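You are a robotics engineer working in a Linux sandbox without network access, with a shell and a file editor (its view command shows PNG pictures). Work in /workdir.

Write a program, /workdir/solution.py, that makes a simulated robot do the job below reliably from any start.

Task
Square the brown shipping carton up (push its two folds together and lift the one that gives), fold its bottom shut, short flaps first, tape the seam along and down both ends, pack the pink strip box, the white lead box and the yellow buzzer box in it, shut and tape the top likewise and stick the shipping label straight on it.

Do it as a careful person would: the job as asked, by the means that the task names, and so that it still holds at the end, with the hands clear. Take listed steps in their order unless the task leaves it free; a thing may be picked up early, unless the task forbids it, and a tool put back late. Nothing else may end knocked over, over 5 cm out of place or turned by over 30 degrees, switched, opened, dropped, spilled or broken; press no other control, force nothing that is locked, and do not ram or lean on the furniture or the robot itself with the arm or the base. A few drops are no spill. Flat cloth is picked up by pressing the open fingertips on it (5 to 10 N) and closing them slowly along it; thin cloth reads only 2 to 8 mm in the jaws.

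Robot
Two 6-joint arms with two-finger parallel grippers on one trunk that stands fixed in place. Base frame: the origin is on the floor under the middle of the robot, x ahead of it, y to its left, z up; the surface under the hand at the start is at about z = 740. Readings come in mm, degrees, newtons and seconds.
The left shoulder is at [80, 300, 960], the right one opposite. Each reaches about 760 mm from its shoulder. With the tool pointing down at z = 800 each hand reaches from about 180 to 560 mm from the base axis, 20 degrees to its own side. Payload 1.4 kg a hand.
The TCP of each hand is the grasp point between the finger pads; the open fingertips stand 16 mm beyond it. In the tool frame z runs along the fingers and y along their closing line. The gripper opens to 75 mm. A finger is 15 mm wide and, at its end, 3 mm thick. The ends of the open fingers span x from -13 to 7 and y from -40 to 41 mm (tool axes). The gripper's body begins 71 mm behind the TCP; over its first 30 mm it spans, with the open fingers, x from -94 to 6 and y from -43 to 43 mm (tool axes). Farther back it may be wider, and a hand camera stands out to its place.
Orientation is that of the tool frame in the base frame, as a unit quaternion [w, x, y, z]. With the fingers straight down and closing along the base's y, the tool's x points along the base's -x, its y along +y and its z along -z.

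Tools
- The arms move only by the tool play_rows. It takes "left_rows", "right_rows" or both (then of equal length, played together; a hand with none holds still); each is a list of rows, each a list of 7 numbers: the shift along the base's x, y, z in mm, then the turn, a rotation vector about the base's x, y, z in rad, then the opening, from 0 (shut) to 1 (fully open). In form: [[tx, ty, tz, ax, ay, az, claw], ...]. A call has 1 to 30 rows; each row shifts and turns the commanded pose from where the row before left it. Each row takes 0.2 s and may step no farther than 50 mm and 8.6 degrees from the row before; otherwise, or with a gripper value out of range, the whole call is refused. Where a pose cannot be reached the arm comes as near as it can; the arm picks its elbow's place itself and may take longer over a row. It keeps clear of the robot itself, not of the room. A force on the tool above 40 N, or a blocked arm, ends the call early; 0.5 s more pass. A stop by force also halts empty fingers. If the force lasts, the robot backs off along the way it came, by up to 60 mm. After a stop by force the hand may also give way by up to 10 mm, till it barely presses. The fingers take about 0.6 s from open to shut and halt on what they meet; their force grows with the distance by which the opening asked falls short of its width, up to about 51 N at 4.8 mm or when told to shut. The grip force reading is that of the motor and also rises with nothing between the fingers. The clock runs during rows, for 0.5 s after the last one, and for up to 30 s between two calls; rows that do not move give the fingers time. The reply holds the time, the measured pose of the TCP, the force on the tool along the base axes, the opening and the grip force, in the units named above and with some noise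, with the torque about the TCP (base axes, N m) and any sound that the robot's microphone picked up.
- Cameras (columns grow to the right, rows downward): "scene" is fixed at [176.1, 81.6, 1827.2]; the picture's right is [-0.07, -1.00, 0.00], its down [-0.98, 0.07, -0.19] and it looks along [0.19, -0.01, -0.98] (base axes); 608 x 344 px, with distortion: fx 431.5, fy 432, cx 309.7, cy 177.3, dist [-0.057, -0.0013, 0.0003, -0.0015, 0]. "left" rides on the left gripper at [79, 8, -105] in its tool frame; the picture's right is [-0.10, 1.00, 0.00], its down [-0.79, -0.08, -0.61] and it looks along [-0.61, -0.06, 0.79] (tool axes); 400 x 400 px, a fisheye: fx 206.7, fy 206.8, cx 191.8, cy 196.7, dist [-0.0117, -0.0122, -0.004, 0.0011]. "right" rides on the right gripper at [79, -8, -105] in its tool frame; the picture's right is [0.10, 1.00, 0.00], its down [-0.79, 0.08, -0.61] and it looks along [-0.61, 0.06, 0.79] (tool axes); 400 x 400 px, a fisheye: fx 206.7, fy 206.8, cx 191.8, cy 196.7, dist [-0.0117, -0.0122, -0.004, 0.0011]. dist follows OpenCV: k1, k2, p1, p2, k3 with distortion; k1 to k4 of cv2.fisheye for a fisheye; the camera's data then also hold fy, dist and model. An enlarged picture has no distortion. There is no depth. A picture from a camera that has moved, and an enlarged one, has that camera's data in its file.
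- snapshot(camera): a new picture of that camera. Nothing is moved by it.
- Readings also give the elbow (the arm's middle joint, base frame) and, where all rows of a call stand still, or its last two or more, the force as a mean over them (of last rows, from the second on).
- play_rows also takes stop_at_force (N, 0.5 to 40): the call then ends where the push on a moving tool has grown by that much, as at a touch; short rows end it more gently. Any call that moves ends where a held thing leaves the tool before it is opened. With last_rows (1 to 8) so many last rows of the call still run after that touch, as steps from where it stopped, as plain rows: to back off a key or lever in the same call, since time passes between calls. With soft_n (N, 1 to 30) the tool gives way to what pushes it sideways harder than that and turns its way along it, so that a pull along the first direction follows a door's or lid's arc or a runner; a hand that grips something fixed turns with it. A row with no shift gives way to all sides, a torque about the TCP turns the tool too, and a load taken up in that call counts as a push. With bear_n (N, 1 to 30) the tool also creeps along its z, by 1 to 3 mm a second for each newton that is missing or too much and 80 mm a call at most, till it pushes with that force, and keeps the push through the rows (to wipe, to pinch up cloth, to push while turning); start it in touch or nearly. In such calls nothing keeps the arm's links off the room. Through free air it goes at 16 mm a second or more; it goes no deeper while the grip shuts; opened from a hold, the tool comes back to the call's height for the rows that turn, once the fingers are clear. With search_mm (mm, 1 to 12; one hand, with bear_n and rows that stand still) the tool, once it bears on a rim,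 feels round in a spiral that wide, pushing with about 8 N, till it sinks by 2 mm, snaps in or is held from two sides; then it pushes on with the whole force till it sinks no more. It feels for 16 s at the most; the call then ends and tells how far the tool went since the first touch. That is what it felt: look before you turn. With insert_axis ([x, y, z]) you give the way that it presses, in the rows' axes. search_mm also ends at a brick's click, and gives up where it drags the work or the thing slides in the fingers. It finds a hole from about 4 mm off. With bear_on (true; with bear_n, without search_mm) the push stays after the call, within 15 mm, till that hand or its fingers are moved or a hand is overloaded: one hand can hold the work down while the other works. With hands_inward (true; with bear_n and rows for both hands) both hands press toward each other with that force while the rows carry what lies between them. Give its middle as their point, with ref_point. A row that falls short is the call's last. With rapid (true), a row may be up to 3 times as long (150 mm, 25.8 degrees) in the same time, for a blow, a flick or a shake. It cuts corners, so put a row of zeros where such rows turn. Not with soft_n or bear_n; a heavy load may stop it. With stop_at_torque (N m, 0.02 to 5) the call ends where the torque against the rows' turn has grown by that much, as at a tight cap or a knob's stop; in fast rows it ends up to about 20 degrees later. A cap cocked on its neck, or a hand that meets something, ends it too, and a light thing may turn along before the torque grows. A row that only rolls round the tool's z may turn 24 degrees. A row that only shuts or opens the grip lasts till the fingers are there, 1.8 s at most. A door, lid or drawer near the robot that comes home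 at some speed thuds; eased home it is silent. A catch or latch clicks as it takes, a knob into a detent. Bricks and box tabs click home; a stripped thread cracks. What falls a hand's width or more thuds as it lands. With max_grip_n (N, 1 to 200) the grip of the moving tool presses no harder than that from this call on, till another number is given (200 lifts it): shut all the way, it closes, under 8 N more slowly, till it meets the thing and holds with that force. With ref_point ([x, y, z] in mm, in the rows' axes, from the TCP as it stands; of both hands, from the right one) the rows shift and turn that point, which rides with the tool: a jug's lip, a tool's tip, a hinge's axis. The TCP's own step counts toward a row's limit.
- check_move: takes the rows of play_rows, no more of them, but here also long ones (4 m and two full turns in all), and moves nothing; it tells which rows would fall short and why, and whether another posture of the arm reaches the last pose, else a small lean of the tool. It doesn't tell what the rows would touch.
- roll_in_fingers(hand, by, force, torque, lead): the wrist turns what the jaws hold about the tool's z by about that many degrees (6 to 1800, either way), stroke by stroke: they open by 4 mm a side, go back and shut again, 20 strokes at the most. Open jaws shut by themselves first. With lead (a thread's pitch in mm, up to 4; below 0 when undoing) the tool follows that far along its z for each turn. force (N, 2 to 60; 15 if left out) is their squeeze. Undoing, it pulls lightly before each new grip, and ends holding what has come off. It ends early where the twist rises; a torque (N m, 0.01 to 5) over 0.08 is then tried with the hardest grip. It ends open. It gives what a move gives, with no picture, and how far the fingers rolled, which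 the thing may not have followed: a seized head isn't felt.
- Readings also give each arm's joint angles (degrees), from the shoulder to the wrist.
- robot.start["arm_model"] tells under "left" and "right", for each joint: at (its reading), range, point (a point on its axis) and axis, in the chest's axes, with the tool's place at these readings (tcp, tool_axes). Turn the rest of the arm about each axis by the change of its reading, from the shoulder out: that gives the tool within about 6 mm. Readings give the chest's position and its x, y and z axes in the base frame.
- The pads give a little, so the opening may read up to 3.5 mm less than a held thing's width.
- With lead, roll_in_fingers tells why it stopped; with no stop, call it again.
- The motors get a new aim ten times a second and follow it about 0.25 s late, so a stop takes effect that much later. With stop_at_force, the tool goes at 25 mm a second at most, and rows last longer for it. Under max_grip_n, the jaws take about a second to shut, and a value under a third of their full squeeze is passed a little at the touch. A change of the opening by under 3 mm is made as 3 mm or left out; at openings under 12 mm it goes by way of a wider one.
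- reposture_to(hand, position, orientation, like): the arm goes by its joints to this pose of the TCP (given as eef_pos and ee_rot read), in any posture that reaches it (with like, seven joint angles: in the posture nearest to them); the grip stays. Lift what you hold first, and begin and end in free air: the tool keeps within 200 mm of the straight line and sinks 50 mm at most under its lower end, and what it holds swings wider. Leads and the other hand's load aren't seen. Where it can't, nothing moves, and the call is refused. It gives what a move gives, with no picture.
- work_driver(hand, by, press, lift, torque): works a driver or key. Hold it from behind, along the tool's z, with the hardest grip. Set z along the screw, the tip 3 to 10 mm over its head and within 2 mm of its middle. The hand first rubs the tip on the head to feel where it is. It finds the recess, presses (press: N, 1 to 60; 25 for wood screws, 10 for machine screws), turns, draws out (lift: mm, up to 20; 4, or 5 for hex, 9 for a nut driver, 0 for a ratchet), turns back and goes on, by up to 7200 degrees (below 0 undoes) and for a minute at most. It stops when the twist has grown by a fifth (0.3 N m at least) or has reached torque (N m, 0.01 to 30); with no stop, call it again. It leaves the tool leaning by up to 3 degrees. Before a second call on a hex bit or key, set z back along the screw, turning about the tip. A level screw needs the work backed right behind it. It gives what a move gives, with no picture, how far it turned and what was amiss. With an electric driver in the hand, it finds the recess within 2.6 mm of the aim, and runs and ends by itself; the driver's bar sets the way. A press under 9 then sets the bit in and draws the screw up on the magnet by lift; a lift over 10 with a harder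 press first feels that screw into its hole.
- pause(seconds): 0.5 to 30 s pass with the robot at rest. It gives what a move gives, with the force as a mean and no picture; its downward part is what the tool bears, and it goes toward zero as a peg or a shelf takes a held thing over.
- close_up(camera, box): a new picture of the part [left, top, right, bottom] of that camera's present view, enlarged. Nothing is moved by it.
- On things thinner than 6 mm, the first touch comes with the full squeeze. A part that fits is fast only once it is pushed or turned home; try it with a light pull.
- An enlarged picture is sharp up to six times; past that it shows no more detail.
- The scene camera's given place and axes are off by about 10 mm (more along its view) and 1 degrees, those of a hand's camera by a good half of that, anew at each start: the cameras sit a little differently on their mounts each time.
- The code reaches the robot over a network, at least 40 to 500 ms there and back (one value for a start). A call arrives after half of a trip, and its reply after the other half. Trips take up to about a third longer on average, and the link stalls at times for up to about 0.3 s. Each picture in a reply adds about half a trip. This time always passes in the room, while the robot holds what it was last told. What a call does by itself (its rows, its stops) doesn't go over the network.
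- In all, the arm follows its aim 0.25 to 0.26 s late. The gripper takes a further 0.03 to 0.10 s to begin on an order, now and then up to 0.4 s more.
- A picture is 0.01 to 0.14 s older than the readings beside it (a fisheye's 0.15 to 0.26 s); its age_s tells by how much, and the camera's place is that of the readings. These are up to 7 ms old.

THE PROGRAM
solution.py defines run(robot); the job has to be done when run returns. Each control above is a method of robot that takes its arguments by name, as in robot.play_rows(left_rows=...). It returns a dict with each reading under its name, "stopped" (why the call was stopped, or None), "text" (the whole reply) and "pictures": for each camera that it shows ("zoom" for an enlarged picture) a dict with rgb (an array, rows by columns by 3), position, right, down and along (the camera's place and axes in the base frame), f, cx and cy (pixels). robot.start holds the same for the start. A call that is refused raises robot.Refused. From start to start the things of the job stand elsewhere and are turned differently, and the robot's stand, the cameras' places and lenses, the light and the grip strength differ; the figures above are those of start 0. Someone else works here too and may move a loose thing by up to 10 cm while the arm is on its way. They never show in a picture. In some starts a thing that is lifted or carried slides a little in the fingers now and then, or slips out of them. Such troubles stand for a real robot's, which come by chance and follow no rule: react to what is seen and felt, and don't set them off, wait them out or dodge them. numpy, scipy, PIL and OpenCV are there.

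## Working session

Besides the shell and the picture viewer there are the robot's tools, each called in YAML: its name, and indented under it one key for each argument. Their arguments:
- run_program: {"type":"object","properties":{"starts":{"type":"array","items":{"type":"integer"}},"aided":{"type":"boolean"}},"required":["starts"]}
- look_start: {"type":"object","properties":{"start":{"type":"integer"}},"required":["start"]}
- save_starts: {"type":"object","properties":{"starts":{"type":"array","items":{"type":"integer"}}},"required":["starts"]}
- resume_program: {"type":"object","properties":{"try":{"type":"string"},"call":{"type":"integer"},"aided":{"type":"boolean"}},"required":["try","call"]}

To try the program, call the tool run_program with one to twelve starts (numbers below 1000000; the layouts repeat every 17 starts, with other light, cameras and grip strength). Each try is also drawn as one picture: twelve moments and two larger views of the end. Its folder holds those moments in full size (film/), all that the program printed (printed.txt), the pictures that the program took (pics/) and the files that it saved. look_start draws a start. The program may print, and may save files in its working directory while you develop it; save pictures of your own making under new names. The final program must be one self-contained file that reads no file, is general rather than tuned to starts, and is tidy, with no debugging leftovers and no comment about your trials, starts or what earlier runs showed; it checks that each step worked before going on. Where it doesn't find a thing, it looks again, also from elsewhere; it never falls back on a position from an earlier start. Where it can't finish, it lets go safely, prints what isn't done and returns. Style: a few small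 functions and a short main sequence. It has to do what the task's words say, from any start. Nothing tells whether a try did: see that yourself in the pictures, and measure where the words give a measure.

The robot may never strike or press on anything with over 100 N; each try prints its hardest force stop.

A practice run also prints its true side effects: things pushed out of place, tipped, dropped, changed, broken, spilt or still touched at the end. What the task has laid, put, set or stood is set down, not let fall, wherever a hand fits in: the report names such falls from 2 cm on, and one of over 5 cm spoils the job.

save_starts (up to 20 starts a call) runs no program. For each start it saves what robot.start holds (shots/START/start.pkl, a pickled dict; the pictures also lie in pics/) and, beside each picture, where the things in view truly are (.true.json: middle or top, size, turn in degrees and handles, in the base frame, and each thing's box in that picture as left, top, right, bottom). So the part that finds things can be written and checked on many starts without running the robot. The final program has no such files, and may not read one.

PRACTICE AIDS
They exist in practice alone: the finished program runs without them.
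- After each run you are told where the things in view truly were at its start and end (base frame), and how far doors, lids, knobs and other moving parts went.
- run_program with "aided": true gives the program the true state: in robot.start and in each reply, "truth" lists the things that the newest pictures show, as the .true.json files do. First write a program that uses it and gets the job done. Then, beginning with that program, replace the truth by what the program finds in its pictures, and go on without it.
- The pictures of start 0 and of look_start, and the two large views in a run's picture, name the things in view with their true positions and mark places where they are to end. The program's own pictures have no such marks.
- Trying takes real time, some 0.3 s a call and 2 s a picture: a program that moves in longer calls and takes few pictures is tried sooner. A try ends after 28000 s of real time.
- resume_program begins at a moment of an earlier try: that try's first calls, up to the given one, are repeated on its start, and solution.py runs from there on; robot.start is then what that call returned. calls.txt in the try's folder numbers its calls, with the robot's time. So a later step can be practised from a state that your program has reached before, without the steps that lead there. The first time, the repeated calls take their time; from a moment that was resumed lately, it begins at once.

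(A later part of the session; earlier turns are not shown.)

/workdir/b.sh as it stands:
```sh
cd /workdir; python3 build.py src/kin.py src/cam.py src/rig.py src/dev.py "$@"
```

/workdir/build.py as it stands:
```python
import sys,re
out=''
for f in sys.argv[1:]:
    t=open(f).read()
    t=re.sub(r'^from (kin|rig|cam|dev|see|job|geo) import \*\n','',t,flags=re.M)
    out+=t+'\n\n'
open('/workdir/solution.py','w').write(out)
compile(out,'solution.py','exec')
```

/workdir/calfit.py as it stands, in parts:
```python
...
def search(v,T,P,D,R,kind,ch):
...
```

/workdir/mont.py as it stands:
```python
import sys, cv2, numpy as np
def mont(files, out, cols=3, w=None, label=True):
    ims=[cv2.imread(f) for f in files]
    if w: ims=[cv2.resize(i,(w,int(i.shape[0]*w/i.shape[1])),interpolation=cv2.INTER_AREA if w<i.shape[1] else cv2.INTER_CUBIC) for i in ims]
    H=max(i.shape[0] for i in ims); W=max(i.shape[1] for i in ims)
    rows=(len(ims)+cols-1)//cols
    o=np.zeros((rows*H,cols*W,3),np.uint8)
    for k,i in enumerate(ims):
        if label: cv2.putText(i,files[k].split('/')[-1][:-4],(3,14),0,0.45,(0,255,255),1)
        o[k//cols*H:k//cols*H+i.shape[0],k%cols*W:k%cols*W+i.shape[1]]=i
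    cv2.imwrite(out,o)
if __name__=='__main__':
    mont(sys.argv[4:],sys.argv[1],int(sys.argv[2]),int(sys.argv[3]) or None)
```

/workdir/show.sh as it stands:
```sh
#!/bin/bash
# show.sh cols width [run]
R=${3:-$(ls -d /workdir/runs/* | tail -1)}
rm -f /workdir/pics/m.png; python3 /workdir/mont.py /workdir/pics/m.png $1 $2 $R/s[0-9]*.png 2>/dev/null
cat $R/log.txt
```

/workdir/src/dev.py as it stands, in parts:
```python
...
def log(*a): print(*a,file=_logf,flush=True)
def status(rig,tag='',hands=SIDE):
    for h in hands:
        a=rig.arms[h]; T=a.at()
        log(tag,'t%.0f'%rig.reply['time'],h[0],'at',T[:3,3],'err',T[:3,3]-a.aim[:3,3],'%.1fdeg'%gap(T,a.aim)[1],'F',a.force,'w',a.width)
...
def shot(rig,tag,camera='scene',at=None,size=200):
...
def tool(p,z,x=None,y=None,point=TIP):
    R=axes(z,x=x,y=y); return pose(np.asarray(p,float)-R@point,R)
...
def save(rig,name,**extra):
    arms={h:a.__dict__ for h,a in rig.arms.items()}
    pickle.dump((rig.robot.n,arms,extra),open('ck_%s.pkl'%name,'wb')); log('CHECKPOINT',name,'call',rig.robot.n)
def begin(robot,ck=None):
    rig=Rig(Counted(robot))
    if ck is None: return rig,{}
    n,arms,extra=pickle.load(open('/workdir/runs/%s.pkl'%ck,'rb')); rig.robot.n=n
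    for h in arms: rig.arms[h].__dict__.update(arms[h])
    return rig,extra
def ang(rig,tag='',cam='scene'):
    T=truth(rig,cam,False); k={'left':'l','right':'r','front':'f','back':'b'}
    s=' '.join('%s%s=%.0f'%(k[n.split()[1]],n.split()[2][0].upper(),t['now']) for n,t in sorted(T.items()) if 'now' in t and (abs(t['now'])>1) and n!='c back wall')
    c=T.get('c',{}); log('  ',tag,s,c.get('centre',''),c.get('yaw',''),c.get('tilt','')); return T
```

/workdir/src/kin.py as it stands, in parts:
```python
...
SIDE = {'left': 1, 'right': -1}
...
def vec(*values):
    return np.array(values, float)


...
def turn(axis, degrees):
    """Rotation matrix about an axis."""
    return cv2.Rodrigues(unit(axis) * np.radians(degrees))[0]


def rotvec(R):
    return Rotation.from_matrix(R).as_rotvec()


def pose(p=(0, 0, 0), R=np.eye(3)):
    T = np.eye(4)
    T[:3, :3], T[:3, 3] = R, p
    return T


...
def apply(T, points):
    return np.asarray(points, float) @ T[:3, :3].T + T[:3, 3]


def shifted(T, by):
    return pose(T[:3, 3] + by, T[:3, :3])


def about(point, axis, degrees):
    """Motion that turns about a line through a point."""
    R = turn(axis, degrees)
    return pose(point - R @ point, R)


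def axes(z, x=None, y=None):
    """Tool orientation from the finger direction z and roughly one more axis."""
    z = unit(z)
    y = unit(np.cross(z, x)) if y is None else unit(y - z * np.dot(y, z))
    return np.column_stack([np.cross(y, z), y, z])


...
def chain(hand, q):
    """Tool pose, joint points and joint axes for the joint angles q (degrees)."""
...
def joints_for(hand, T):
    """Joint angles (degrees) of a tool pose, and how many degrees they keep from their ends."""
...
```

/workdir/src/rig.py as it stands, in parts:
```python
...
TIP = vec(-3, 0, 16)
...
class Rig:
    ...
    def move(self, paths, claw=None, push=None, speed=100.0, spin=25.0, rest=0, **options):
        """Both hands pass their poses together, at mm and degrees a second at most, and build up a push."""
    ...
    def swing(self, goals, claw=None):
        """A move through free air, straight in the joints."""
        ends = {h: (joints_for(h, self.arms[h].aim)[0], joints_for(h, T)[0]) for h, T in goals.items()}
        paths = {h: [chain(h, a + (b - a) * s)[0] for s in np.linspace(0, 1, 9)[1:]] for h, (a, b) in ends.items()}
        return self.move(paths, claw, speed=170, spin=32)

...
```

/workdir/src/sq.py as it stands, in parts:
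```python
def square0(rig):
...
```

run_program:
  starts: [0]
  aided: true

```text
start 0: the program ran to its end; ended at 83 s after 43 calls; force stops 1, the hardest at 40 N; side effects: ship carton right is still touched; ship carton back is still touched; picture: runs/018_start0/film.png
truly, at the start (base frame, mm): pink strip box middle [420.0, 270.0, 758.0], turned 171.0 degrees; brown shipping carton inside top [348.0, 84.0, 818.0], turned -87.0 degrees; white lead box middle [317.0, 406.0, 759.0], turned -175.0 degrees; yellow buzzer box middle [477.0, 471.0, 757.0], turned 65.0 degrees; shipping label middle [613.0, -229.0, 815.0], turned -101.0 degrees; brown shipping carton back bottom flap middle [311.0, -68.0, 751.0], turned to 0.0 degrees (shut 90.0, open 0.0); brown shipping carton front bottom flap middle [303.0, 81.0, 742.0], turned to 0.0 degrees (shut 90.0, open 0.0); brown shipping carton left bottom flap middle [306.0, 117.0, 748.0], turned to 0.0 degrees (shut 90.0, open 0.0); brown shipping carton back wall middle [400.0, -64.0, 751.0], turned to 178.0 degrees (shut 90.0, open 0.0); brown shipping carton left wall middle [390.0, 121.0, 748.0], turned to 2.0 degrees (shut 90.0, open 0.0); brown shipping carton back top flap middle [489.0, -59.0, 751.0], turned to 0.0 degrees (shut 90.0, open 0.0); brown shipping carton front top flap middle [481.0, 91.0, 742.0], turned to 0.0 degrees (shut 90.0, open 0.0); brown shipping carton left top flap middle [475.0, 126.0, 748.0], turned to 0.0 degrees (shut 90.0, open 0.0)
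truly, at the end (base frame, mm): brown shipping carton middle [418.0, 21.0, 742.0], turned -94.0 degrees; pink strip box middle [420.0, 270.0, 758.0], turned 171.0 degrees; brown shipping carton inside top [373.0, 24.0, 818.0], turned -94.0 degrees; white lead box middle [317.0, 406.0, 759.0], turned -175.0 degrees; yellow buzzer box middle [477.0, 471.0, 757.0], turned 65.0 degrees; shipping label middle [613.0, -229.0, 815.0], turned -101.0 degrees; brown shipping carton back bottom flap middle [333.0, 2.0, 874.0], turned to 31.1 degrees (shut 90.0, open 0.0); brown shipping carton right wall middle [410.0, -103.0, 817.0], turned to 80.6 degrees (shut 90.0, open 0.0); brown shipping carton right top flap middle [495.0, -108.0, 817.0], turned to -0.0 degrees (shut 90.0, open 0.0); brown shipping carton back wall middle [416.0, -3.0, 893.0], turned to 99.4 degrees (shut 90.0, open 0.0); brown shipping carton right bottom flap middle [325.0, -99.0, 817.0], turned to -2.6 degrees (shut 90.0, open 0.0); brown shipping carton back top flap middle [505.0, -9.0, 893.0], turned to 0.0 degrees (shut 90.0, open 0.0); brown shipping carton left bottom flap middle [339.0, 126.0, 818.0], turned to 0.0 degrees (shut 90.0, open 0.0); brown shipping carton front bottom flap middle [329.0, 26.0, 742.0], turned to 0.1 degrees (shut 90.0, open 0.0); brown shipping carton left wall middle [424.0, 120.0, 818.0], turned to 80.6 degrees (shut 90.0, open 0.0); brown shipping carton front top flap middle [506.0, 15.0, 742.0], turned to 0.1 degrees (shut 90.0, open 0.0)
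truly, parts that move: brown shipping carton back bottom flap turns from 90 (shut) to 0 (open) degrees: 0 at the start, 0 to 60.5 on the way, 31.1 at the end; brown shipping carton front bottom flap turns from 90 (shut) to 0 (open) degrees: 0 at the start, 0 to 0.1 on the way, 0.1 at the end; brown shipping carton left bottom flap turns from 90 (shut) to 0 (open) degrees: 0 at the start, 0 to 0 on the way, 0 at the end; brown shipping carton back wall turns from 90 (shut) to 0 (open) degrees: 178 at the start, 93.3 to 178 on the way, 99.4 at the end; brown shipping carton left wall turns from 90 (shut) to 0 (open) degrees: 2 at the start, 2 to 86.7 on the way, 80.6 at the end; brown shipping carton back top flap turns from 90 (shut) to 0 (open) degrees: 0 at the start, 0 to 0 on the way, 0 at the end; brown shipping carton front top flap turns from 90 (shut) to 0 (open) degrees: 0 at the start, 0 to 0.1 on the way, 0.1 at the end; brown shipping carton left top flap turns from 90 (shut) to 0 (open) degrees: 0 at the start, 0 to 0 on the way, 0 at the end
```

```bash
cd /workdir; ./show.sh 4 400
```

```text
   T: Kbf=0 Ktf=0 Kw=178 fbf=0 ftf=0 lbf=0 ltf=0 lw=2 {'c inside': ([354.0, 2.0, 818.0], -85.0, None)}
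touch t19 l at [387.4 128.  753.8] err [2.7 0.7 0.7] 0.3deg F [-1.9  0.8  2.8] w 0.0
touch t19 r at [ 422.2 -275.9  759.4] err [ 3.  -8.8  5.1] 1.0deg F [ 4.1 -5.6  4.3] w 12.4
STOP stopped in row 3 (right hand): the force on the tool passed its limit at 40 N (the readings are from after the stop); the commanded pose is now the measured one ['stops so far: 1, the hardest at 40 N', 'stopped in row 3 (right hand): the force on the tool passed its limit at 40 N (the readings are from after the stop); the commanded pose is now the measured one']
   squared lW=87   
CHECKPOINT sq call 21
   free lW=86 rW=86   
   at 45 bB=24 lW=84   
 t39 l at [290.7  20.1 887.8] err [-7.9 -0.8  9.1] 1.8deg F [-2.2  1.9  7.8] w 0.0
   released bB=9 lW=84   
   10s bB=9 lW=84   
   at 90 bB=60 lW=82 rB=-8   
 t54 l at [307.5  24.2 861.2] err [-18.5   1.5   1.8] 4.4deg F [-7.3  2.   9.6] w 0.0
   released bB=29 lW=83 rB=-2   
   10s bB=29 lW=83 rB=-2   
   at 115 bB=59 lW=81 rB=-10 [417.0, 20.0, 742.0] -93.0 0
 t70 l at [329.4  34.2 851.5] err [-15.4  10.1  -8.7] 4.6deg F [-3.4  0.8  6.8] w 0.0
   released bB=31 lW=81 rB=-3   
   10s bB=31 lW=81 rB=-3 rW=81   
```

```bash
cd /workdir; cat runs/018_start0/calls.txt | sed -n 10,22p; cat > src/exp5.py <<'E'
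def run(robot):
    rig,_=begin(robot); C=square0(rig); L,R=rig.arms['left'],rig.arms['right']; u,v=C[:3,0],C[:3,1]
    P=lambda *a:apply(C,a)
    rig.move({'right':R.aim,'left':L.aim},push={'right':-1*u-5*Z,'left':0*u})
    def hold(K,h,b,out=114,w=36,up=0):
        s=SIDE[h]; ku,kw,kh=K[:3,:3].T; b=np.radians(b)
        return tool(apply(K,(-s*out,w,up)),s*ku*np.cos(b)-Z*np.sin(b),y=ku*0+kw*1.0*sg[h])
    K=pose(P(0,0,79),np.column_stack([u,Z,-v]))
    sg={h:np.sign(rig.arms[h].aim[2,1]) for h in SIDE}; log(sg)
    rig.move({'left':[shifted(L.aim,-15*u+10*Z),shifted(L.aim,-25*u+70*Z)]})
    rig.move({'left':hold(K,'left',12,135)},claw={'left':.75}); rig.move({'left':hold(K,'left',12,118)},speed=40); ang(rig,'left on'); status(rig)
    z0=R.aim[:3,2]; ps=[]
    for s in np.linspace(0,1,7)[1:]:
        b=np.radians(np.interp(s,[0,1],[50,12])); g=12+44*s
        rig.move({'right':tool(P(116+4*(1-s),0,153-6*s),-u*np.cos(b)-Z*np.sin(b),x=-v,point=TIP+(0,g/2+3,0))},claw={'right':g/75},push={'right':-2*u-3*Z*(1-s)}); ang(rig,'r %.1f'%s)
    rig.move({h:hold(K,h,12,119) for h in SIDE},push={h:8*SIDE[h]*u for h in SIDE}); ang(rig,'squeeze'); status(rig)
    shot(rig,'sq',at=P(0,0,80),size=220)
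    A=P(0,0,115); path=[shifted(K,70*Z)]+[shifted(about(A,u,-a)@K,70*Z) for a in range(10,91,10)]
    rig.move({h:[hold(k,h,12+max(0,i-5)*4,117) for i,k in enumerate(path)] for h in SIDE}); ang(rig,'turned'); status(rig)
    shot(rig,'turned',at=P(0,0,150),size=220)
    K=path[-1].copy(); K[2,3]=740+127.5
    rig.move({h:hold(K,h,28,117) for h in SIDE},speed=50); T=ang(rig,'down'); status(rig)
    rig.move({h:hold(K,h,28,120) for h in SIDE},push={h:0*u for h in SIDE}); ang(rig,'eased'); status(rig)
    shot(rig,'down',at=P(0,0,150),size=220)
    save(rig,'stand',K=K,sg=sg)
    rig.move({h:hold(K,h,28,160) for h in SIDE},speed=30); ang(rig,'free'); robot.pause(seconds=5); ang(rig,'free')
    shot(rig,'free',at=P(0,0,150),size=220)
E
./b.sh src/sq.py src/exp5.py
```

```text
10 16.8 s play_rows
11 17.8 s play_rows
12 18.8 s play_rows
13 19.9 s play_rows
14 21.5 s play_rows
15 22.5 s play_rows
16 23.6 s play_rows
17 24.8 s play_rows
18 26.8 s play_rows
19 29.2 s play_rows
20 31.0 s play_rows
21 31.1 s snapshot
22 32.2 s play_rows
```

run_program:
  starts: [0]
  aided: true

```text
start 0: the program ran to its end; ended at 65 s after 56 calls; force stops 0; side effects: none; picture: runs/019_start0/film.png
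truly, at the start (base frame, mm): pink strip box middle [420.0, 270.0, 758.0], turned 171.0 degrees; brown shipping carton inside top [348.0, 84.0, 818.0], turned -87.0 degrees; white lead box middle [317.0, 406.0, 759.0], turned -175.0 degrees; yellow buzzer box middle [477.0, 471.0, 757.0], turned 65.0 degrees; shipping label middle [613.0, -229.0, 815.0], turned -101.0 degrees; brown shipping carton back bottom flap middle [311.0, -68.0, 751.0], turned to 0.0 degrees (shut 90.0, open 0.0); brown shipping carton front bottom flap middle [303.0, 81.0, 742.0], turned to 0.0 degrees (shut 90.0, open 0.0); brown shipping carton left bottom flap middle [306.0, 117.0, 748.0], turned to 0.0 degrees (shut 90.0, open 0.0); brown shipping carton back wall middle [400.0, -64.0, 751.0], turned to 178.0 degrees (shut 90.0, open 0.0); brown shipping carton left wall middle [390.0, 121.0, 748.0], turned to 2.0 degrees (shut 90.0, open 0.0); brown shipping carton back top flap middle [489.0, -59.0, 751.0], turned to 0.0 degrees (shut 90.0, open 0.0); brown shipping carton front top flap middle [481.0, 91.0, 742.0], turned to 0.0 degrees (shut 90.0, open 0.0); brown shipping carton left top flap middle [475.0, 126.0, 748.0], turned to 0.0 degrees (shut 90.0, open 0.0)
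truly, at the end (base frame, mm): brown shipping carton middle [380.0, 70.0, 742.0], turned -83.0 degrees; pink strip box middle [420.0, 270.0, 758.0], turned 171.0 degrees; brown shipping carton inside top [336.0, 64.0, 818.0], turned -83.0 degrees; white lead box middle [317.0, 406.0, 759.0], turned -175.0 degrees; yellow buzzer box middle [477.0, 471.0, 757.0], turned 65.0 degrees; shipping label middle [613.0, -229.0, 815.0], turned -101.0 degrees; brown shipping carton right wall middle [404.0, -106.0, 777.0], turned to 27.7 degrees (shut 90.0, open 0.0); brown shipping carton back wall middle [398.0, -62.0, 815.0], turned to 152.3 degrees (shut 90.0, open 0.0); brown shipping carton left wall middle [375.0, 114.0, 780.0], turned to 27.7 degrees (shut 90.0, open 0.0); brown shipping carton right top flap middle [488.0, -95.0, 777.0], turned to -0.0 degrees (shut 90.0, open 0.0); brown shipping carton back top flap middle [486.0, -50.0, 815.0], turned to 0.0 degrees (shut 90.0, open 0.0); brown shipping carton left top flap middle [459.0, 125.0, 780.0], turned to 0.0 degrees (shut 90.0, open 0.0); brown shipping carton left bottom flap middle [290.0, 103.0, 780.0], turned to 0.0 degrees (shut 90.0, open 0.0); brown shipping carton right bottom flap middle [319.0, -117.0, 777.0], turned to -0.0 degrees (shut 90.0, open 0.0); brown shipping carton back bottom flap middle [310.0, -73.0, 815.0], turned to 0.0 degrees (shut 90.0, open 0.0); brown shipping carton front top flap middle [469.0, 81.0, 742.0], turned to 0.0 degrees (shut 90.0, open 0.0)
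truly, parts that move: brown shipping carton back bottom flap turns from 90 (shut) to 0 (open) degrees: 0 at the start, 0 to 0 on the way, 0 at the end; brown shipping carton front bottom flap turns from 90 (shut) to 0 (open) degrees: 0 at the start, 0 to 0 on the way, 0 at the end; brown shipping carton left bottom flap turns from 90 (shut) to 0 (open) degrees: 0 at the start, 0 to 0 on the way, 0 at the end; brown shipping carton back wall turns from 90 (shut) to 0 (open) degrees: 178 at the start, 91.9 to 178 on the way, 152.3 at the end; brown shipping carton left wall turns from 90 (shut) to 0 (open) degrees: 2 at the start, 2 to 88.1 on the way, 27.7 at the end; brown shipping carton back top flap turns from 90 (shut) to 0 (open) degrees: 0 at the start, 0 to 0 on the way, 0 at the end; brown shipping carton front top flap turns from 90 (shut) to 0 (open) degrees: 0 at the start, 0 to 0 on the way, 0 at the end; brown shipping carton left top flap turns from 90 (shut) to 0 (open) degrees: 0 at the start, 0 to 0 on the way, 0 at the end
```

```bash
cd /workdir; ./show.sh 2 600
```

```text
   T: Kbf=0 Ktf=0 Kw=178 fbf=0 ftf=0 lbf=0 ltf=0 lw=2 {'c inside': ([354.0, 4.0, 818.0], -84.0, None)}
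touch t20 l at [385.  130.6 752.7] err [ 2.5  0.8 -0.4] 0.3deg F [-3.3  1.3  3.2] w 0.0
touch t20 r at [ 425.3 -268.6  759.1] err [ 1.4 -4.6  4.8] 0.7deg F [ 4.9 -4.2  2.3] w 12.4
   squared lW=88 rW=88   
{'left': np.float64(-1.0), 'right': np.float64(1.0)}
   left on lW=87   
 t39 l at [378.3 141.6 856.2] err [-3.   0.4 -2.2] 0.9deg F [ 2.9  1.7 -3.1] w 56.4
 t39 r at [ 408.7 -121.5  901. ] err [-1.   7.1  1.2] 1.7deg F [ 2.2 -0.2  4. ] w 12.4
   r 0.2 lW=38   
   r 0.3 lW=38   
   r 0.5 lW=38   
   r 0.7 lW=38   
   r 0.8 lW=34   
   r 1.0 lW=30   
   squeeze lW=28   
 t48 l at [377.  136.  856.4] err [-4.2 -6.2 -1.9] 1.1deg F [ 0.3  0.3 -2.9] w 56.4
 t48 r at [ 400.3 -110.3  862.3] err [-9.  15.2  4. ] 2.8deg F [ 3.2 -2.3 -1.3] w 56.4
   turned lW=28 [380.0, 70.0, 742.0] -83.0 0
 t53 l at [376.4 126.4 940.4] err [ -8.3 -11.3   5.3] 4.0deg F [ 2.3  1.6 -1.7] w 56.4
 t53 r at [ 402.3 -104.9  939.8] err [-9.5 15.5  4.6] 3.7deg F [ 4.8 -1.6 -1.3] w 56.4
   down lW=28 [380.0, 70.0, 742.0] -83.0 0
 t55 l at [377.  125.6 883.7] err [ -7.7 -12.1   6. ] 3.2deg F [0.5 1.6 1.3] w 56.4
 t55 r at [ 403.1 -104.4  884.2] err [-8.7 16.   6.5] 3.4deg F [ 0.6 -1.   1.8] w 56.4
   eased lW=28 [380.0, 70.0, 742.0] -83.0 0
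 t56 l at [384.3 141.6 876.9] err [-0.1  1.  -0.8] 0.7deg F [-2.5 -2.1  1.3] w 56.4
 t56 r at [ 414.9 -124.   879.4] err [ 2.8 -0.7  1.7] 0.5deg F [-3.6  0.9  1.3] w 56.4
CHECKPOINT stand call 51
   free lW=28 [380.0, 70.0, 742.0] -83.0 0
   free lW=28 [380.0, 70.0, 742.0] -83.0 0
```

View /workdir/pics/m.png

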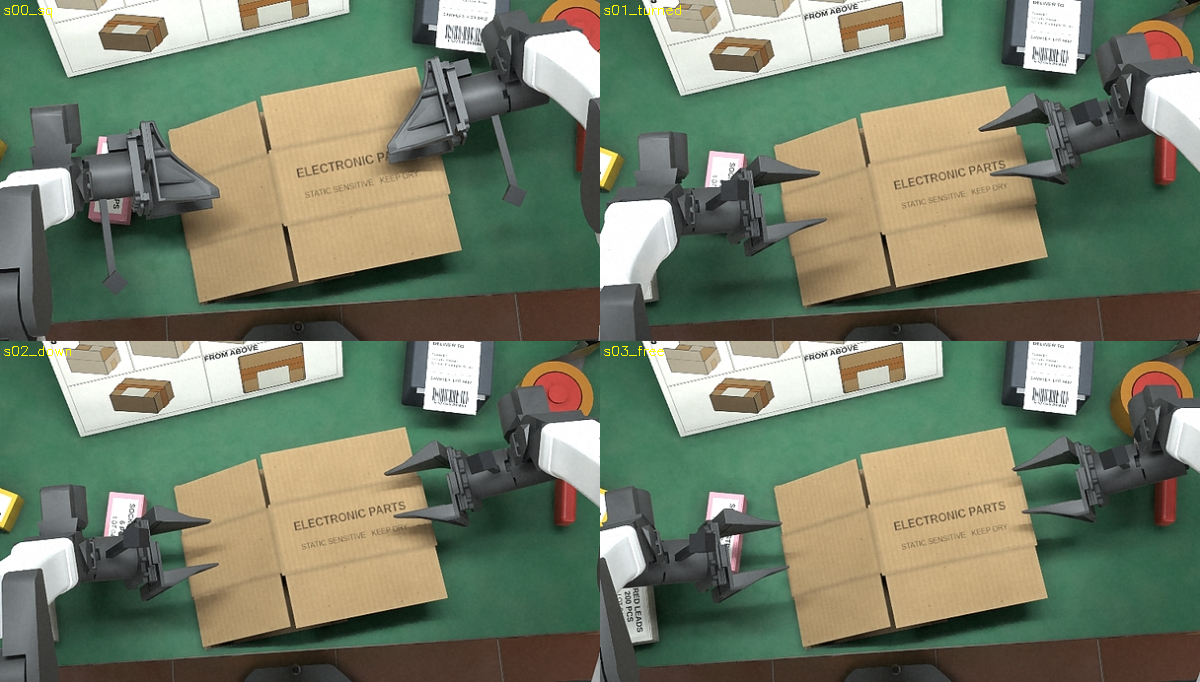

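```bash
cd /workdir; cat > /tmp/t.py <<'E'
import sys; sys.path.insert(0,'src')
from kin import *
np.set_printoptions(precision=0,suppress=True)
TIP=vec(-3,0,16)
def tool(p,z,x=None,y=None,point=TIP):
    R=axes(z,x=x,y=y); return pose(np.asarray(p,float)-R@point,R)
C=pose((395,6,740),turn(Z,-84)); u,v=C[:3,0],C[:3,1]
for a,kv,kz in ((0,0,.5),(45,.3,.5),(90,.7,.5),(90,.7,.8),(110,1.1,.8),(130,1.6,1.2),(130,1.6,1.6)):
    r=np.radians(a); p=apply(C,(-110+50*np.sin(r)-6*np.cos(r),-46.5-50*np.cos(r)-6*np.sin(r),70))
    for nm,x in (('camup',Z),('camnear',-v),('camfar',v),('camdown',-Z)):
        print(a,kv,kz,nm,*joints_for('left',tool(p,u+kv*v-kz*Z,x=x)))
E
python3 /tmp/t.py
```

```text
0 0 0.5 camup [  -2.   35.  155.  -26.  -62. -108.] 9.947820924568362
0 0 0.5 camnear [ -5.  26. 147. -14. -61. -24.] 26.626925402392928
0 0 0.5 camfar [-10.  21. 168. -38. -59. 147.] -28.753857291295134
0 0 0.5 camdown [-12.  11. 158. -20. -58.  54.] 17.41266891292281
45 0.3 0.5 camup [ -18.   52.  167.  -93.  -43. -154.] -35.58294465367402
45 0.3 0.5 camnear [-15.  29. 161. -62. -45. -54.] 14.250392912021795
45 0.3 0.5 camfar [-32.  43. 174. -97. -32. 114.] -8.615667431708374
45 0.3 0.5 camdown [-26.  16. 166. -60. -37.  21.] 8.61344248787529
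90 0.7 0.5 camup [ -33.   62.  164. -113.  -15. -174.] -55.75830292826902
90 0.7 0.5 camnear [-24.  37. 163. -86. -23. -65.] 1.6230861158285421
90 0.7 0.5 camfar [ -45.   50.  167. -105.   -3.  106.] -17.26194255706723
90 0.7 0.5 camdown [-35.  26. 165. -78. -13.   5.] 9.841175199128713
90 0.7 0.8 camup [ -34.   40.  167.  -82.  -13. -171.] -53.45105049049309
90 0.7 0.8 camnear [-27.  20. 159. -53. -19. -56.] 16.17520441789165
90 0.7 0.8 camfar [-45.  29. 166. -72.  -3. 113.] 4.966493082925453
90 0.7 0.8 camdown [-37.  13. 158. -47. -10.   7.] 16.92786686780434
110 1.1 0.8 camup [-41.  49. 165. -96.   4. 178.] -59.62104710274784
110 1.1 0.8 camnear [-31.  25. 162. -69.  -4. -60.] 12.992011825257407
110 1.1 0.8 camfar [-51.  39. 163. -83.  13. 111.] 5.0233446244718465
110 1.1 0.8 camdown [-40.  18. 160. -60.   4.  -2.] 15.30660547402374
130 1.6 1.2 camup [-45.  39. 162. -78.  16. 169.] -51.49093887052473
130 1.6 1.2 camnear [-35.  18. 158. -53.   8. -54.] 17.18602273168065
130 1.6 1.2 camfar [-52.  34. 159. -67.  21. 116.] 1.8313921403911166
130 1.6 1.2 camdown [-42.  16. 154. -46.  13.  -9.] 20.936859079630608
130 1.6 1.6 camup [-44.  26. 160. -55.  14. 168.] -49.98936897502577
130 1.6 1.6 camnear [-35.  13. 151. -33.   7. -50.] 24.135818480561852
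130 1.6 1.6 camfar [-50.  24. 156. -47.  18. 120.] -1.842064747850884
130 1.6 1.6 camdown [-41.  13. 147. -29.  11. -10.] 27.84358761707057
```

```bash
cd /workdir; cat > src/exp5.py <<'E'
def run(robot):
    rig,e=begin(robot,'018_start0/ck_sq'); C=e['C']; L,R=rig.arms['left'],rig.arms['right']; u,v=C[:3,0],C[:3,1]
    P=lambda *a:apply(C,a)
    rig.move({'right':shifted(R.aim,-8*u),'left':L.aim},push={'right':-1*u-7*Z,'left':0*u}); T=ang(rig)
    def fl(a,r=45):
        kv=np.interp(a,[0,90,130],[0,1.2,2.2]); kz=0.55*np.hypot(1,kv); a=np.radians(a)
        return tool(P(-110+r*np.sin(a)-7*np.cos(a),-46.5-r*np.cos(a)-7*np.sin(a),50),u+kv*v-kz*Z,x=-v)
    rig.move({'left':[shifted(L.aim,-25*u+20*Z),fl(-15)]}); ang(rig,'free')
    for top in (45,90,105,130):
        rig.move({'left':[fl(a) for a in np.arange(0,top+1,5)]},speed=50); ang(rig,'at %d'%top); status(rig,'',['left'])
        shot(rig,'l','left')
        rig.move({'left':[fl(a) for a in np.arange(top,-11,-5)]},speed=50); ang(rig,'released'); ang(rig,'released','left')
    rig.move({'right':shifted(R.aim,10*Z+20*u)},push={'right':0*u}); rig.move({'right':shifted(R.aim,40*Z+40*u)}); ang(rig,'off');  ang(rig,'','left'); robot.pause(seconds=10); ang(rig,'off'); ang(rig,'','left')
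    shot(rig,'l','left')
E
./b.sh src/sq.py src/exp5.py
```

```text
(no output)
```

resume_program:
  try: "018_start0"
  call: 20
  aided: true

```text
start 0: the program ran to its end; ended at 59 s after 36 calls; force stops 1, the hardest at 40 N; side effects: none; picture: runs/020_start0/film.png
truly, at the start (base frame, mm): pink strip box middle [420.0, 270.0, 758.0], turned 171.0 degrees; brown shipping carton inside top [348.0, 84.0, 818.0], turned -87.0 degrees; white lead box middle [317.0, 406.0, 759.0], turned -175.0 degrees; yellow buzzer box middle [477.0, 471.0, 757.0], turned 65.0 degrees; shipping label middle [613.0, -229.0, 815.0], turned -101.0 degrees; brown shipping carton back bottom flap middle [311.0, -68.0, 751.0], turned to 0.0 degrees (shut 90.0, open 0.0); brown shipping carton front bottom flap middle [303.0, 81.0, 742.0], turned to 0.0 degrees (shut 90.0, open 0.0); brown shipping carton left bottom flap middle [306.0, 117.0, 748.0], turned to 0.0 degrees (shut 90.0, open 0.0); brown shipping carton back wall middle [400.0, -64.0, 751.0], turned to 178.0 degrees (shut 90.0, open 0.0); brown shipping carton left wall middle [390.0, 121.0, 748.0], turned to 2.0 degrees (shut 90.0, open 0.0); brown shipping carton back top flap middle [489.0, -59.0, 751.0], turned to 0.0 degrees (shut 90.0, open 0.0); brown shipping carton front top flap middle [481.0, 91.0, 742.0], turned to 0.0 degrees (shut 90.0, open 0.0); brown shipping carton left top flap middle [475.0, 126.0, 748.0], turned to 0.0 degrees (shut 90.0, open 0.0)
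truly, at the end (base frame, mm): brown shipping carton middle [389.0, 27.0, 742.0], turned -81.0 degrees; pink strip box middle [420.0, 270.0, 758.0], turned 171.0 degrees; brown shipping carton inside top [345.0, 21.0, 818.0], turned -81.0 degrees; white lead box middle [317.0, 406.0, 759.0], turned -175.0 degrees; yellow buzzer box middle [477.0, 471.0, 757.0], turned 65.0 degrees; shipping label middle [613.0, -229.0, 815.0], turned -101.0 degrees; brown shipping carton left bottom flap middle [298.0, 67.0, 793.0], turned to 0.4 degrees (shut 90.0, open 0.0); brown shipping carton left wall middle [381.0, 80.0, 793.0], turned to 39.7 degrees (shut 90.0, open 0.0); brown shipping carton front bottom flap middle [302.0, 14.0, 742.0], turned to 0.0 degrees (shut 90.0, open 0.0); brown shipping carton back wall middle [407.0, -87.0, 841.0], turned to 140.3 degrees (shut 90.0, open 0.0); brown shipping carton right wall middle [415.0, -140.0, 790.0], turned to 39.7 degrees (shut 90.0, open 0.0); brown shipping carton back top flap middle [494.0, -73.0, 841.0], turned to 0.0 degrees (shut 90.0, open 0.0); brown shipping carton back bottom flap middle [319.0, -100.0, 841.0], turned to 0.0 degrees (shut 90.0, open 0.0); brown shipping carton right top flap middle [499.0, -127.0, 790.0], turned to -0.0 degrees (shut 90.0, open 0.0); brown shipping carton right bottom flap middle [331.0, -152.0, 790.0], turned to -0.0 degrees (shut 90.0, open 0.0); brown shipping carton left top flap middle [465.0, 93.0, 793.0], turned to 0.0 degrees (shut 90.0, open 0.0)
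truly, parts that move: brown shipping carton back bottom flap turns from 90 (shut) to 0 (open) degrees: 0 at the start, 0 to 0 on the way, 0 at the end; brown shipping carton front bottom flap turns from 90 (shut) to 0 (open) degrees: 0 at the start, 0 to 0 on the way, 0 at the end; brown shipping carton left bottom flap turns from 90 (shut) to 0 (open) degrees: 0 at the start, 0 to 0.4 on the way, 0.4 at the end; brown shipping carton back wall turns from 90 (shut) to 0 (open) degrees: 178 at the start, 91.8 to 178 on the way, 140.3 at the end; brown shipping carton left wall turns from 90 (shut) to 0 (open) degrees: 2 at the start, 2 to 88.2 on the way, 39.7 at the end; brown shipping carton back top flap turns from 90 (shut) to 0 (open) degrees: 0 at the start, 0 to 0 on the way, 0 at the end; brown shipping carton front top flap turns from 90 (shut) to 0 (open) degrees: 0 at the start, 0 to 0 on the way, 0 at the end; brown shipping carton left top flap turns from 90 (shut) to 0 (open) degrees: 0 at the start, 0 to 0 on the way, 0 at the end
```

```bash
cd /workdir; ./show.sh 5 320
```

```text
    lW=88   
   free lW=88 rW=88   
STOP None ["left hand out of reach, approached as far as the arm can: row 3 (row 3: the arm would meet the robot's body; short by 4.0 mm and 4.0 degrees)", 'stops so far: 1, the hardest at 40 N']
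   at 45 lW=88 rW=88   
 t36 l at [293.5 124.6 799.3] err [0. 0. 0.] 0.0deg F [ 4.4  3.6 -1.3] w 0.0
STOP None ["left hand out of reach, approached as far as the arm can: row 1 (row 1: the arm would meet the robot's body; short by 7.0 mm and 6.0 degrees)", 'stops so far: 1, the hardest at 40 N']
   released lW=88 rW=88 [390.0, 10.0, 742.0] -83.0 0
   released lW=88 rW=88 [390.0, 10.0, 742.0] -83.0 0
STOP None ["left hand out of reach, approached as far as the arm can: row 3 (row 3: the arm would meet the robot's body; short by 4.0 mm and 5.0 degrees)", 'stops so far: 1, the hardest at 40 N']
   at 90 lW=88 rW=88 [390.0, 10.0, 742.0] -83.0 0
 t38 l at [290.6 121.3 798.4] err [0. 0. 0.] 0.0deg F [ 3.2  2.3 -1. ] w 0.0
STOP None ["left hand out of reach, approached as far as the arm can: row 1 (row 1: the arm would meet the robot's body; short by 7.0 mm and 5.0 degrees)", 'stops so far: 1, the hardest at 40 N']
   released lW=88 rW=88 [390.0, 10.0, 742.0] -83.0 0
   released lW=88 rW=88 [390.0, 10.0, 742.0] -83.0 0
STOP None ["left hand out of reach, approached as far as the arm can: row 3 (row 3: the arm would meet the robot's body; short by 6.0 mm and 5.0 degrees)", 'stops so far: 1, the hardest at 40 N']
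   at 105 lW=88 rW=88 [390.0, 10.0, 742.0] -83.0 0
 t41 l at [291.2 122.2 797.2] err [0. 0. 0.] 0.0deg F [ 1.7  1.6 -1. ] w 0.0
STOP None ["left hand out of reach, approached as far as the arm can: row 1 (row 1: the arm would meet the robot's body; short by 7.0 mm and 6.0 degrees)", 'stops so far: 1, the hardest at 40 N']
   released lW=88 rW=88 [390.0, 10.0, 742.0] -83.0 0
   released lW=88 rW=88 [390.0, 10.0, 742.0] -83.0 0
STOP None ["left hand out of reach, approached as far as the arm can: row 3 (row 3: the arm would meet the robot's body; short by 8.0 mm and 5.0 degrees)", 'stops so far: 1, the hardest at 40 N']
   at 130 lW=88 rW=88 [390.0, 10.0, 742.0] -83.0 0
 t44 l at [293.  121.1 798.6] err [0. 0. 0.] 0.0deg F [ 2.1  2.1 -0.8] w 0.0
STOP None ["left hand out of reach, approached as far as the arm can: row 1 (row 1: the arm would meet the robot's body; short by 7.0 mm and 6.0 degrees)", 'stops so far: 1, the hardest at 40 N']
   released lW=88 rW=88 [390.0, 10.0, 742.0] -83.0 0
   released lW=88 rW=88 [390.0, 10.0, 742.0] -83.0 0
   off lW=40 rW=40 [389.0, 27.0, 742.0] -81.0 0
    lW=40 [389.0, 27.0, 742.0] -81.0 0
   off lW=40 [389.0, 27.0, 742.0] -81.0 0
    lW=40 [389.0, 27.0, 742.0] -81.0 0
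```

View /workdir/pics/m.png

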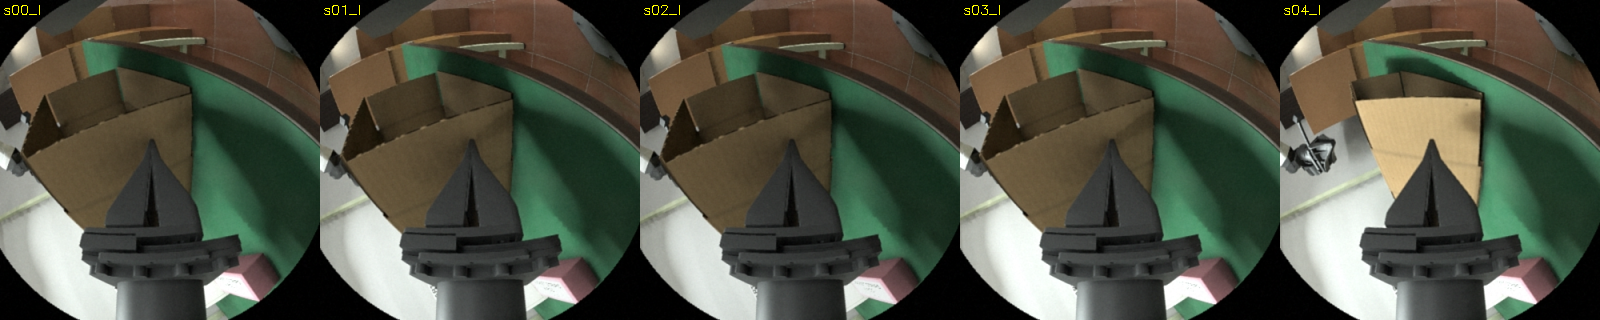

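```bash
cd /workdir; cat > src/exp6.py <<'E'
def run(robot):
    rig,_=begin(robot); rng=np.random.default_rng(0); out=[]
    rig.swing({'left':chain('left',vec(20,10,110,50,0,0))[0],'right':chain('right',vec(-60,10,110,50,0,0))[0]})
    a=rig.arms['left']
    for i in range(900):
        while True:
            q=rng.uniform([-75,-40,110,-85,-85,-115],[20,80,173,85,85,115]); T=chain('left',q)[0]
            if T[2,3]>745 and T[0,3]>150 and T[2,2]<0.3: break
        q0=joints_for('left',a.sent)[0]; prev=a.sent; rows=[]
        for s in np.linspace(0,1,9)[1:]:
            B=chain('left',q0+s*(q-q0))[0]; rows.append(np.r_[B[:3,3]-prev[:3,3],rotvec(B[:3,:3]@prev[:3,:3].T),1].tolist()); prev=B
        try: r=robot.check_move(left_rows=rows)
        except robot.Refused as e: log(e); continue
        out.append((q0,q,r['text']))
    pickle.dump(out,open('chk.pkl','wb'))
E
./b.sh src/exp6.py
```

```text
(no output)
```

run_program:
  starts: [0]
  aided: true

```text
start 0: the program ran to its end; ended at 92 s after 901 calls; force stops 0; side effects: none; picture: runs/021_start0/film.png
truly, at the start (base frame, mm): pink strip box middle [420.0, 270.0, 758.0], turned 171.0 degrees; brown shipping carton inside top [348.0, 84.0, 818.0], turned -87.0 degrees; white lead box middle [317.0, 406.0, 759.0], turned -175.0 degrees; yellow buzzer box middle [477.0, 471.0, 757.0], turned 65.0 degrees; shipping label middle [613.0, -229.0, 815.0], turned -101.0 degrees; brown shipping carton back bottom flap middle [311.0, -68.0, 751.0], turned to 0.0 degrees (shut 90.0, open 0.0); brown shipping carton front bottom flap middle [303.0, 81.0, 742.0], turned to 0.0 degrees (shut 90.0, open 0.0); brown shipping carton left bottom flap middle [306.0, 117.0, 748.0],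 turned to 0.0 degrees (shut 90.0, open 0.0); brown shipping carton back wall middle [400.0, -64.0, 751.0], turned to 178.0 degrees (shut 90.0, open 0.0); brown shipping carton left wall middle [390.0, 121.0, 748.0], turned to 2.0 degrees (shut 90.0, open 0.0); brown shipping carton back top flap middle [489.0, -59.0, 751.0], turned to 0.0 degrees (shut 90.0, open 0.0); brown shipping carton front top flap middle [481.0, 91.0, 742.0], turned to 0.0 degrees (shut 90.0, open 0.0); brown shipping carton left top flap middle [475.0, 126.0, 748.0], turned to 0.0 degrees (shut 90.0, open 0.0)
truly, at the end (base frame, mm): pink strip box middle [420.0, 270.0, 758.0], turned 171.0 degrees; brown shipping carton inside top [348.0, 84.0, 818.0], turned -87.0 degrees; white lead box middle [317.0, 406.0, 759.0], turned -175.0 degrees; yellow buzzer box middle [477.0, 471.0, 757.0], turned 65.0 degrees; shipping label middle [613.0, -229.0, 815.0], turned -101.0 degrees; brown shipping carton left wall middle [390.0, 121.0, 748.0], turned to 2.0 degrees (shut 90.0, open 0.0); brown shipping carton left bottom flap middle [306.0, 117.0, 748.0], turned to 0.0 degrees (shut 90.0, open 0.0); brown shipping carton left top flap middle [475.0, 126.0, 748.0], turned to 0.0 degrees (shut 90.0, open 0.0); brown shipping carton front bottom flap middle [303.0, 81.0, 742.0], turned to 0.0 degrees (shut 90.0, open 0.0); brown shipping carton front top flap middle [481.0, 91.0, 742.0], turned to 0.0 degrees (shut 90.0, open 0.0); red tape gun middle [542.0, -391.0, 769.0], turned -10.0 degrees
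truly, parts that move: brown shipping carton back bottom flap turns from 90 (shut) to 0 (open) degrees: 0 at the start, 0 to 0 on the way, 0 at the end; brown shipping carton front bottom flap turns from 90 (shut) to 0 (open) degrees: 0 at the start, 0 to 0 on the way, 0 at the end; brown shipping carton left bottom flap turns from 90 (shut) to 0 (open) degrees: 0 at the start, 0 to 0 on the way, 0 at the end; brown shipping carton back wall turns from 90 (shut) to 0 (open) degrees: 178 at the start, 178 to 178 on the way, 178 at the end; brown shipping carton left wall turns from 90 (shut) to 0 (open) degrees: 2 at the start, 2 to 2 on the way, 2 at the end; brown shipping carton back top flap turns from 90 (shut) to 0 (open) degrees: 0 at the start, 0 to 0 on the way, 0 at the end; brown shipping carton front top flap turns from 90 (shut) to 0 (open) degrees: 0 at the start, 0 to 0 on the way, 0 at the end; brown shipping carton left top flap turns from 90 (shut) to 0 (open) degrees: 0 at the start, 0 to 0 on the way, 0 at the end
```

```bash
cd /workdir; R=$(ls -d runs/* | tail -1); head -3 $R/log.txt; python3 - <<E
import pickle,re,collections,numpy as np
np.set_printoptions(precision=0,suppress=True)
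o=pickle.load(open('$R/chk.pkl','rb')); print(len(o))
c=collections.Counter(re.sub(r'[-\d.]+','#',t)[:260] for _,_,t in o)
for k,n in c.most_common(8): print(n,k)
for q0,q,t in [x for x in o if 'body' in x[2]][:3]: print(q,t)
E
```

```text
900
721 every row is in reach
51 left hand would fall short: row # (row #: the arm would meet the robot's body; short by # mm and # degrees; no clear posture reaches the last pose from here; it does with the tool turned by [#, #, #] degrees about the base axes)
25 left hand would fall short: row #, # (row #: the arm would meet the robot's body; short by # mm and # degrees; no clear posture reaches the last pose from here)
21 left hand would fall short: row #, # (row #: the arm would meet the robot's body; short by # mm and # degrees; no clear posture reaches the last pose from here; it does with the tool turned by [#, #, #] degrees about the base axes)
21 left hand would fall short: row #, #, # (row #: the arm would meet the robot's body; short by # mm and # degrees; no clear posture reaches the last pose from here)
20 left hand would fall short: row # (row #: the arm would meet the robot's body; short by # mm and # degrees; no clear posture reaches the last pose from here)
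12 left hand would fall short: row #, #, #, # (row #: the arm would meet the robot's body; short by # mm and # degrees; no clear posture reaches the last pose from here)
11 left hand would fall short: row #, #, #, #, # (row #: the arm would meet the robot's body; short by # mm and # degrees; no clear posture reaches the last pose from here)
[ -71.   48.  149.  -80.   37. -111.] left hand would fall short: row 8 (row 8: the arm would meet the robot's body; short by 70.0 mm and 16.0 degrees; no clear posture reaches the last pose from here; it does with the tool turned by [3.0, 21.0, -21.0] degrees about the base axes)
[-66.  29. 122.  52.  -2. 112.] left hand would fall short: row 7, 8 (row 7: the arm would meet the robot's body; short by 15.0 mm and 7.0 degrees; no clear posture reaches the last pose from here)
[-58.  76. 160.  -3.  53.  24.] left hand would fall short: row 5, 6, 7, 8 (row 5: the arm would meet the robot's body; short by 32.0 mm and 14.0 degrees; no clear posture reaches the last pose from here)
```

```bash
cd /workdir; cat > /tmp/t.py <<'E'
import sys,pickle,re; sys.path.insert(0,'src')
from kin import *
np.set_printoptions(precision=0,suppress=True,linewidth=150)
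o=pickle.load(open('runs/021_start0/chk.pkl','rb'))
good=[];bad=[]
for q0,q,t in o:
    m=re.search(r'\(row (\d+): ([^;]*);',t)
    n=int(m.group(1)) if m else 9
    for k in range(max(1,n-3),n): good.append(q0+k/8*(q-q0))
    if m and 'body' in m.group(2): bad.append(q0+n/8*(q-q0))
print(len(good),len(bad))
def pts(q):
    T,P,_=chain('left',q); return np.vstack([P[2:5],apply(T,[(0,0,0),(79,8,-105),(-44,0,-85),(-90,0,-85),(0,0,-130),(0,0,-200)])])
G=np.array([pts(q) for q in good]);B=np.array([pts(q) for q in bad])
pickle.dump((good,bad,G,B),open('/tmp/gb.pkl','wb'))
img=np.full((900,1500,3),255,np.uint8)
names='elbow wr1 wrist tcp cam bodymid bodyend neck'.split()
for i,k in enumerate((1,2,3,4,6)):
  for row,(a,b,oa,ob) in enumerate(((0,1,0,-150),(0,2,0,650))):
    for S,c in ((G,(0,170,0)),(B,(0,0,255))):
        for p in S[:,k]:
            cv2.circle(img,(int(i*300+10+(p[a]+50)*.55),int(row*450+440-(p[b]-ob)*.7)),2,c,-1)
    for x in (0,100,200,300): cv2.line(img,(int(i*300+10+(x+50)*.55),row*450),(int(i*300+10+(x+50)*.55),row*450+440),(180,180,180))
    for y in range(-100,1300,100):
        if 0<440-(y-ob)*.7<440: cv2.line(img,(i*300,int(row*450+440-(y-ob)*.7)),(i*300+290,int(row*450+440-(y-ob)*.7)),(180,180,180)); cv2.putText(img,str(y),(i*300,int(row*450+440-(y-ob)*.7)),0,.4,(0,0,0))
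    cv2.putText(img,names[k],(i*300+100,row*450+20),0,.6,(0,0,0))
cv2.imwrite('pics/m.png',img)
E
python3 /tmp/t.py
```

```text
2699 179
```

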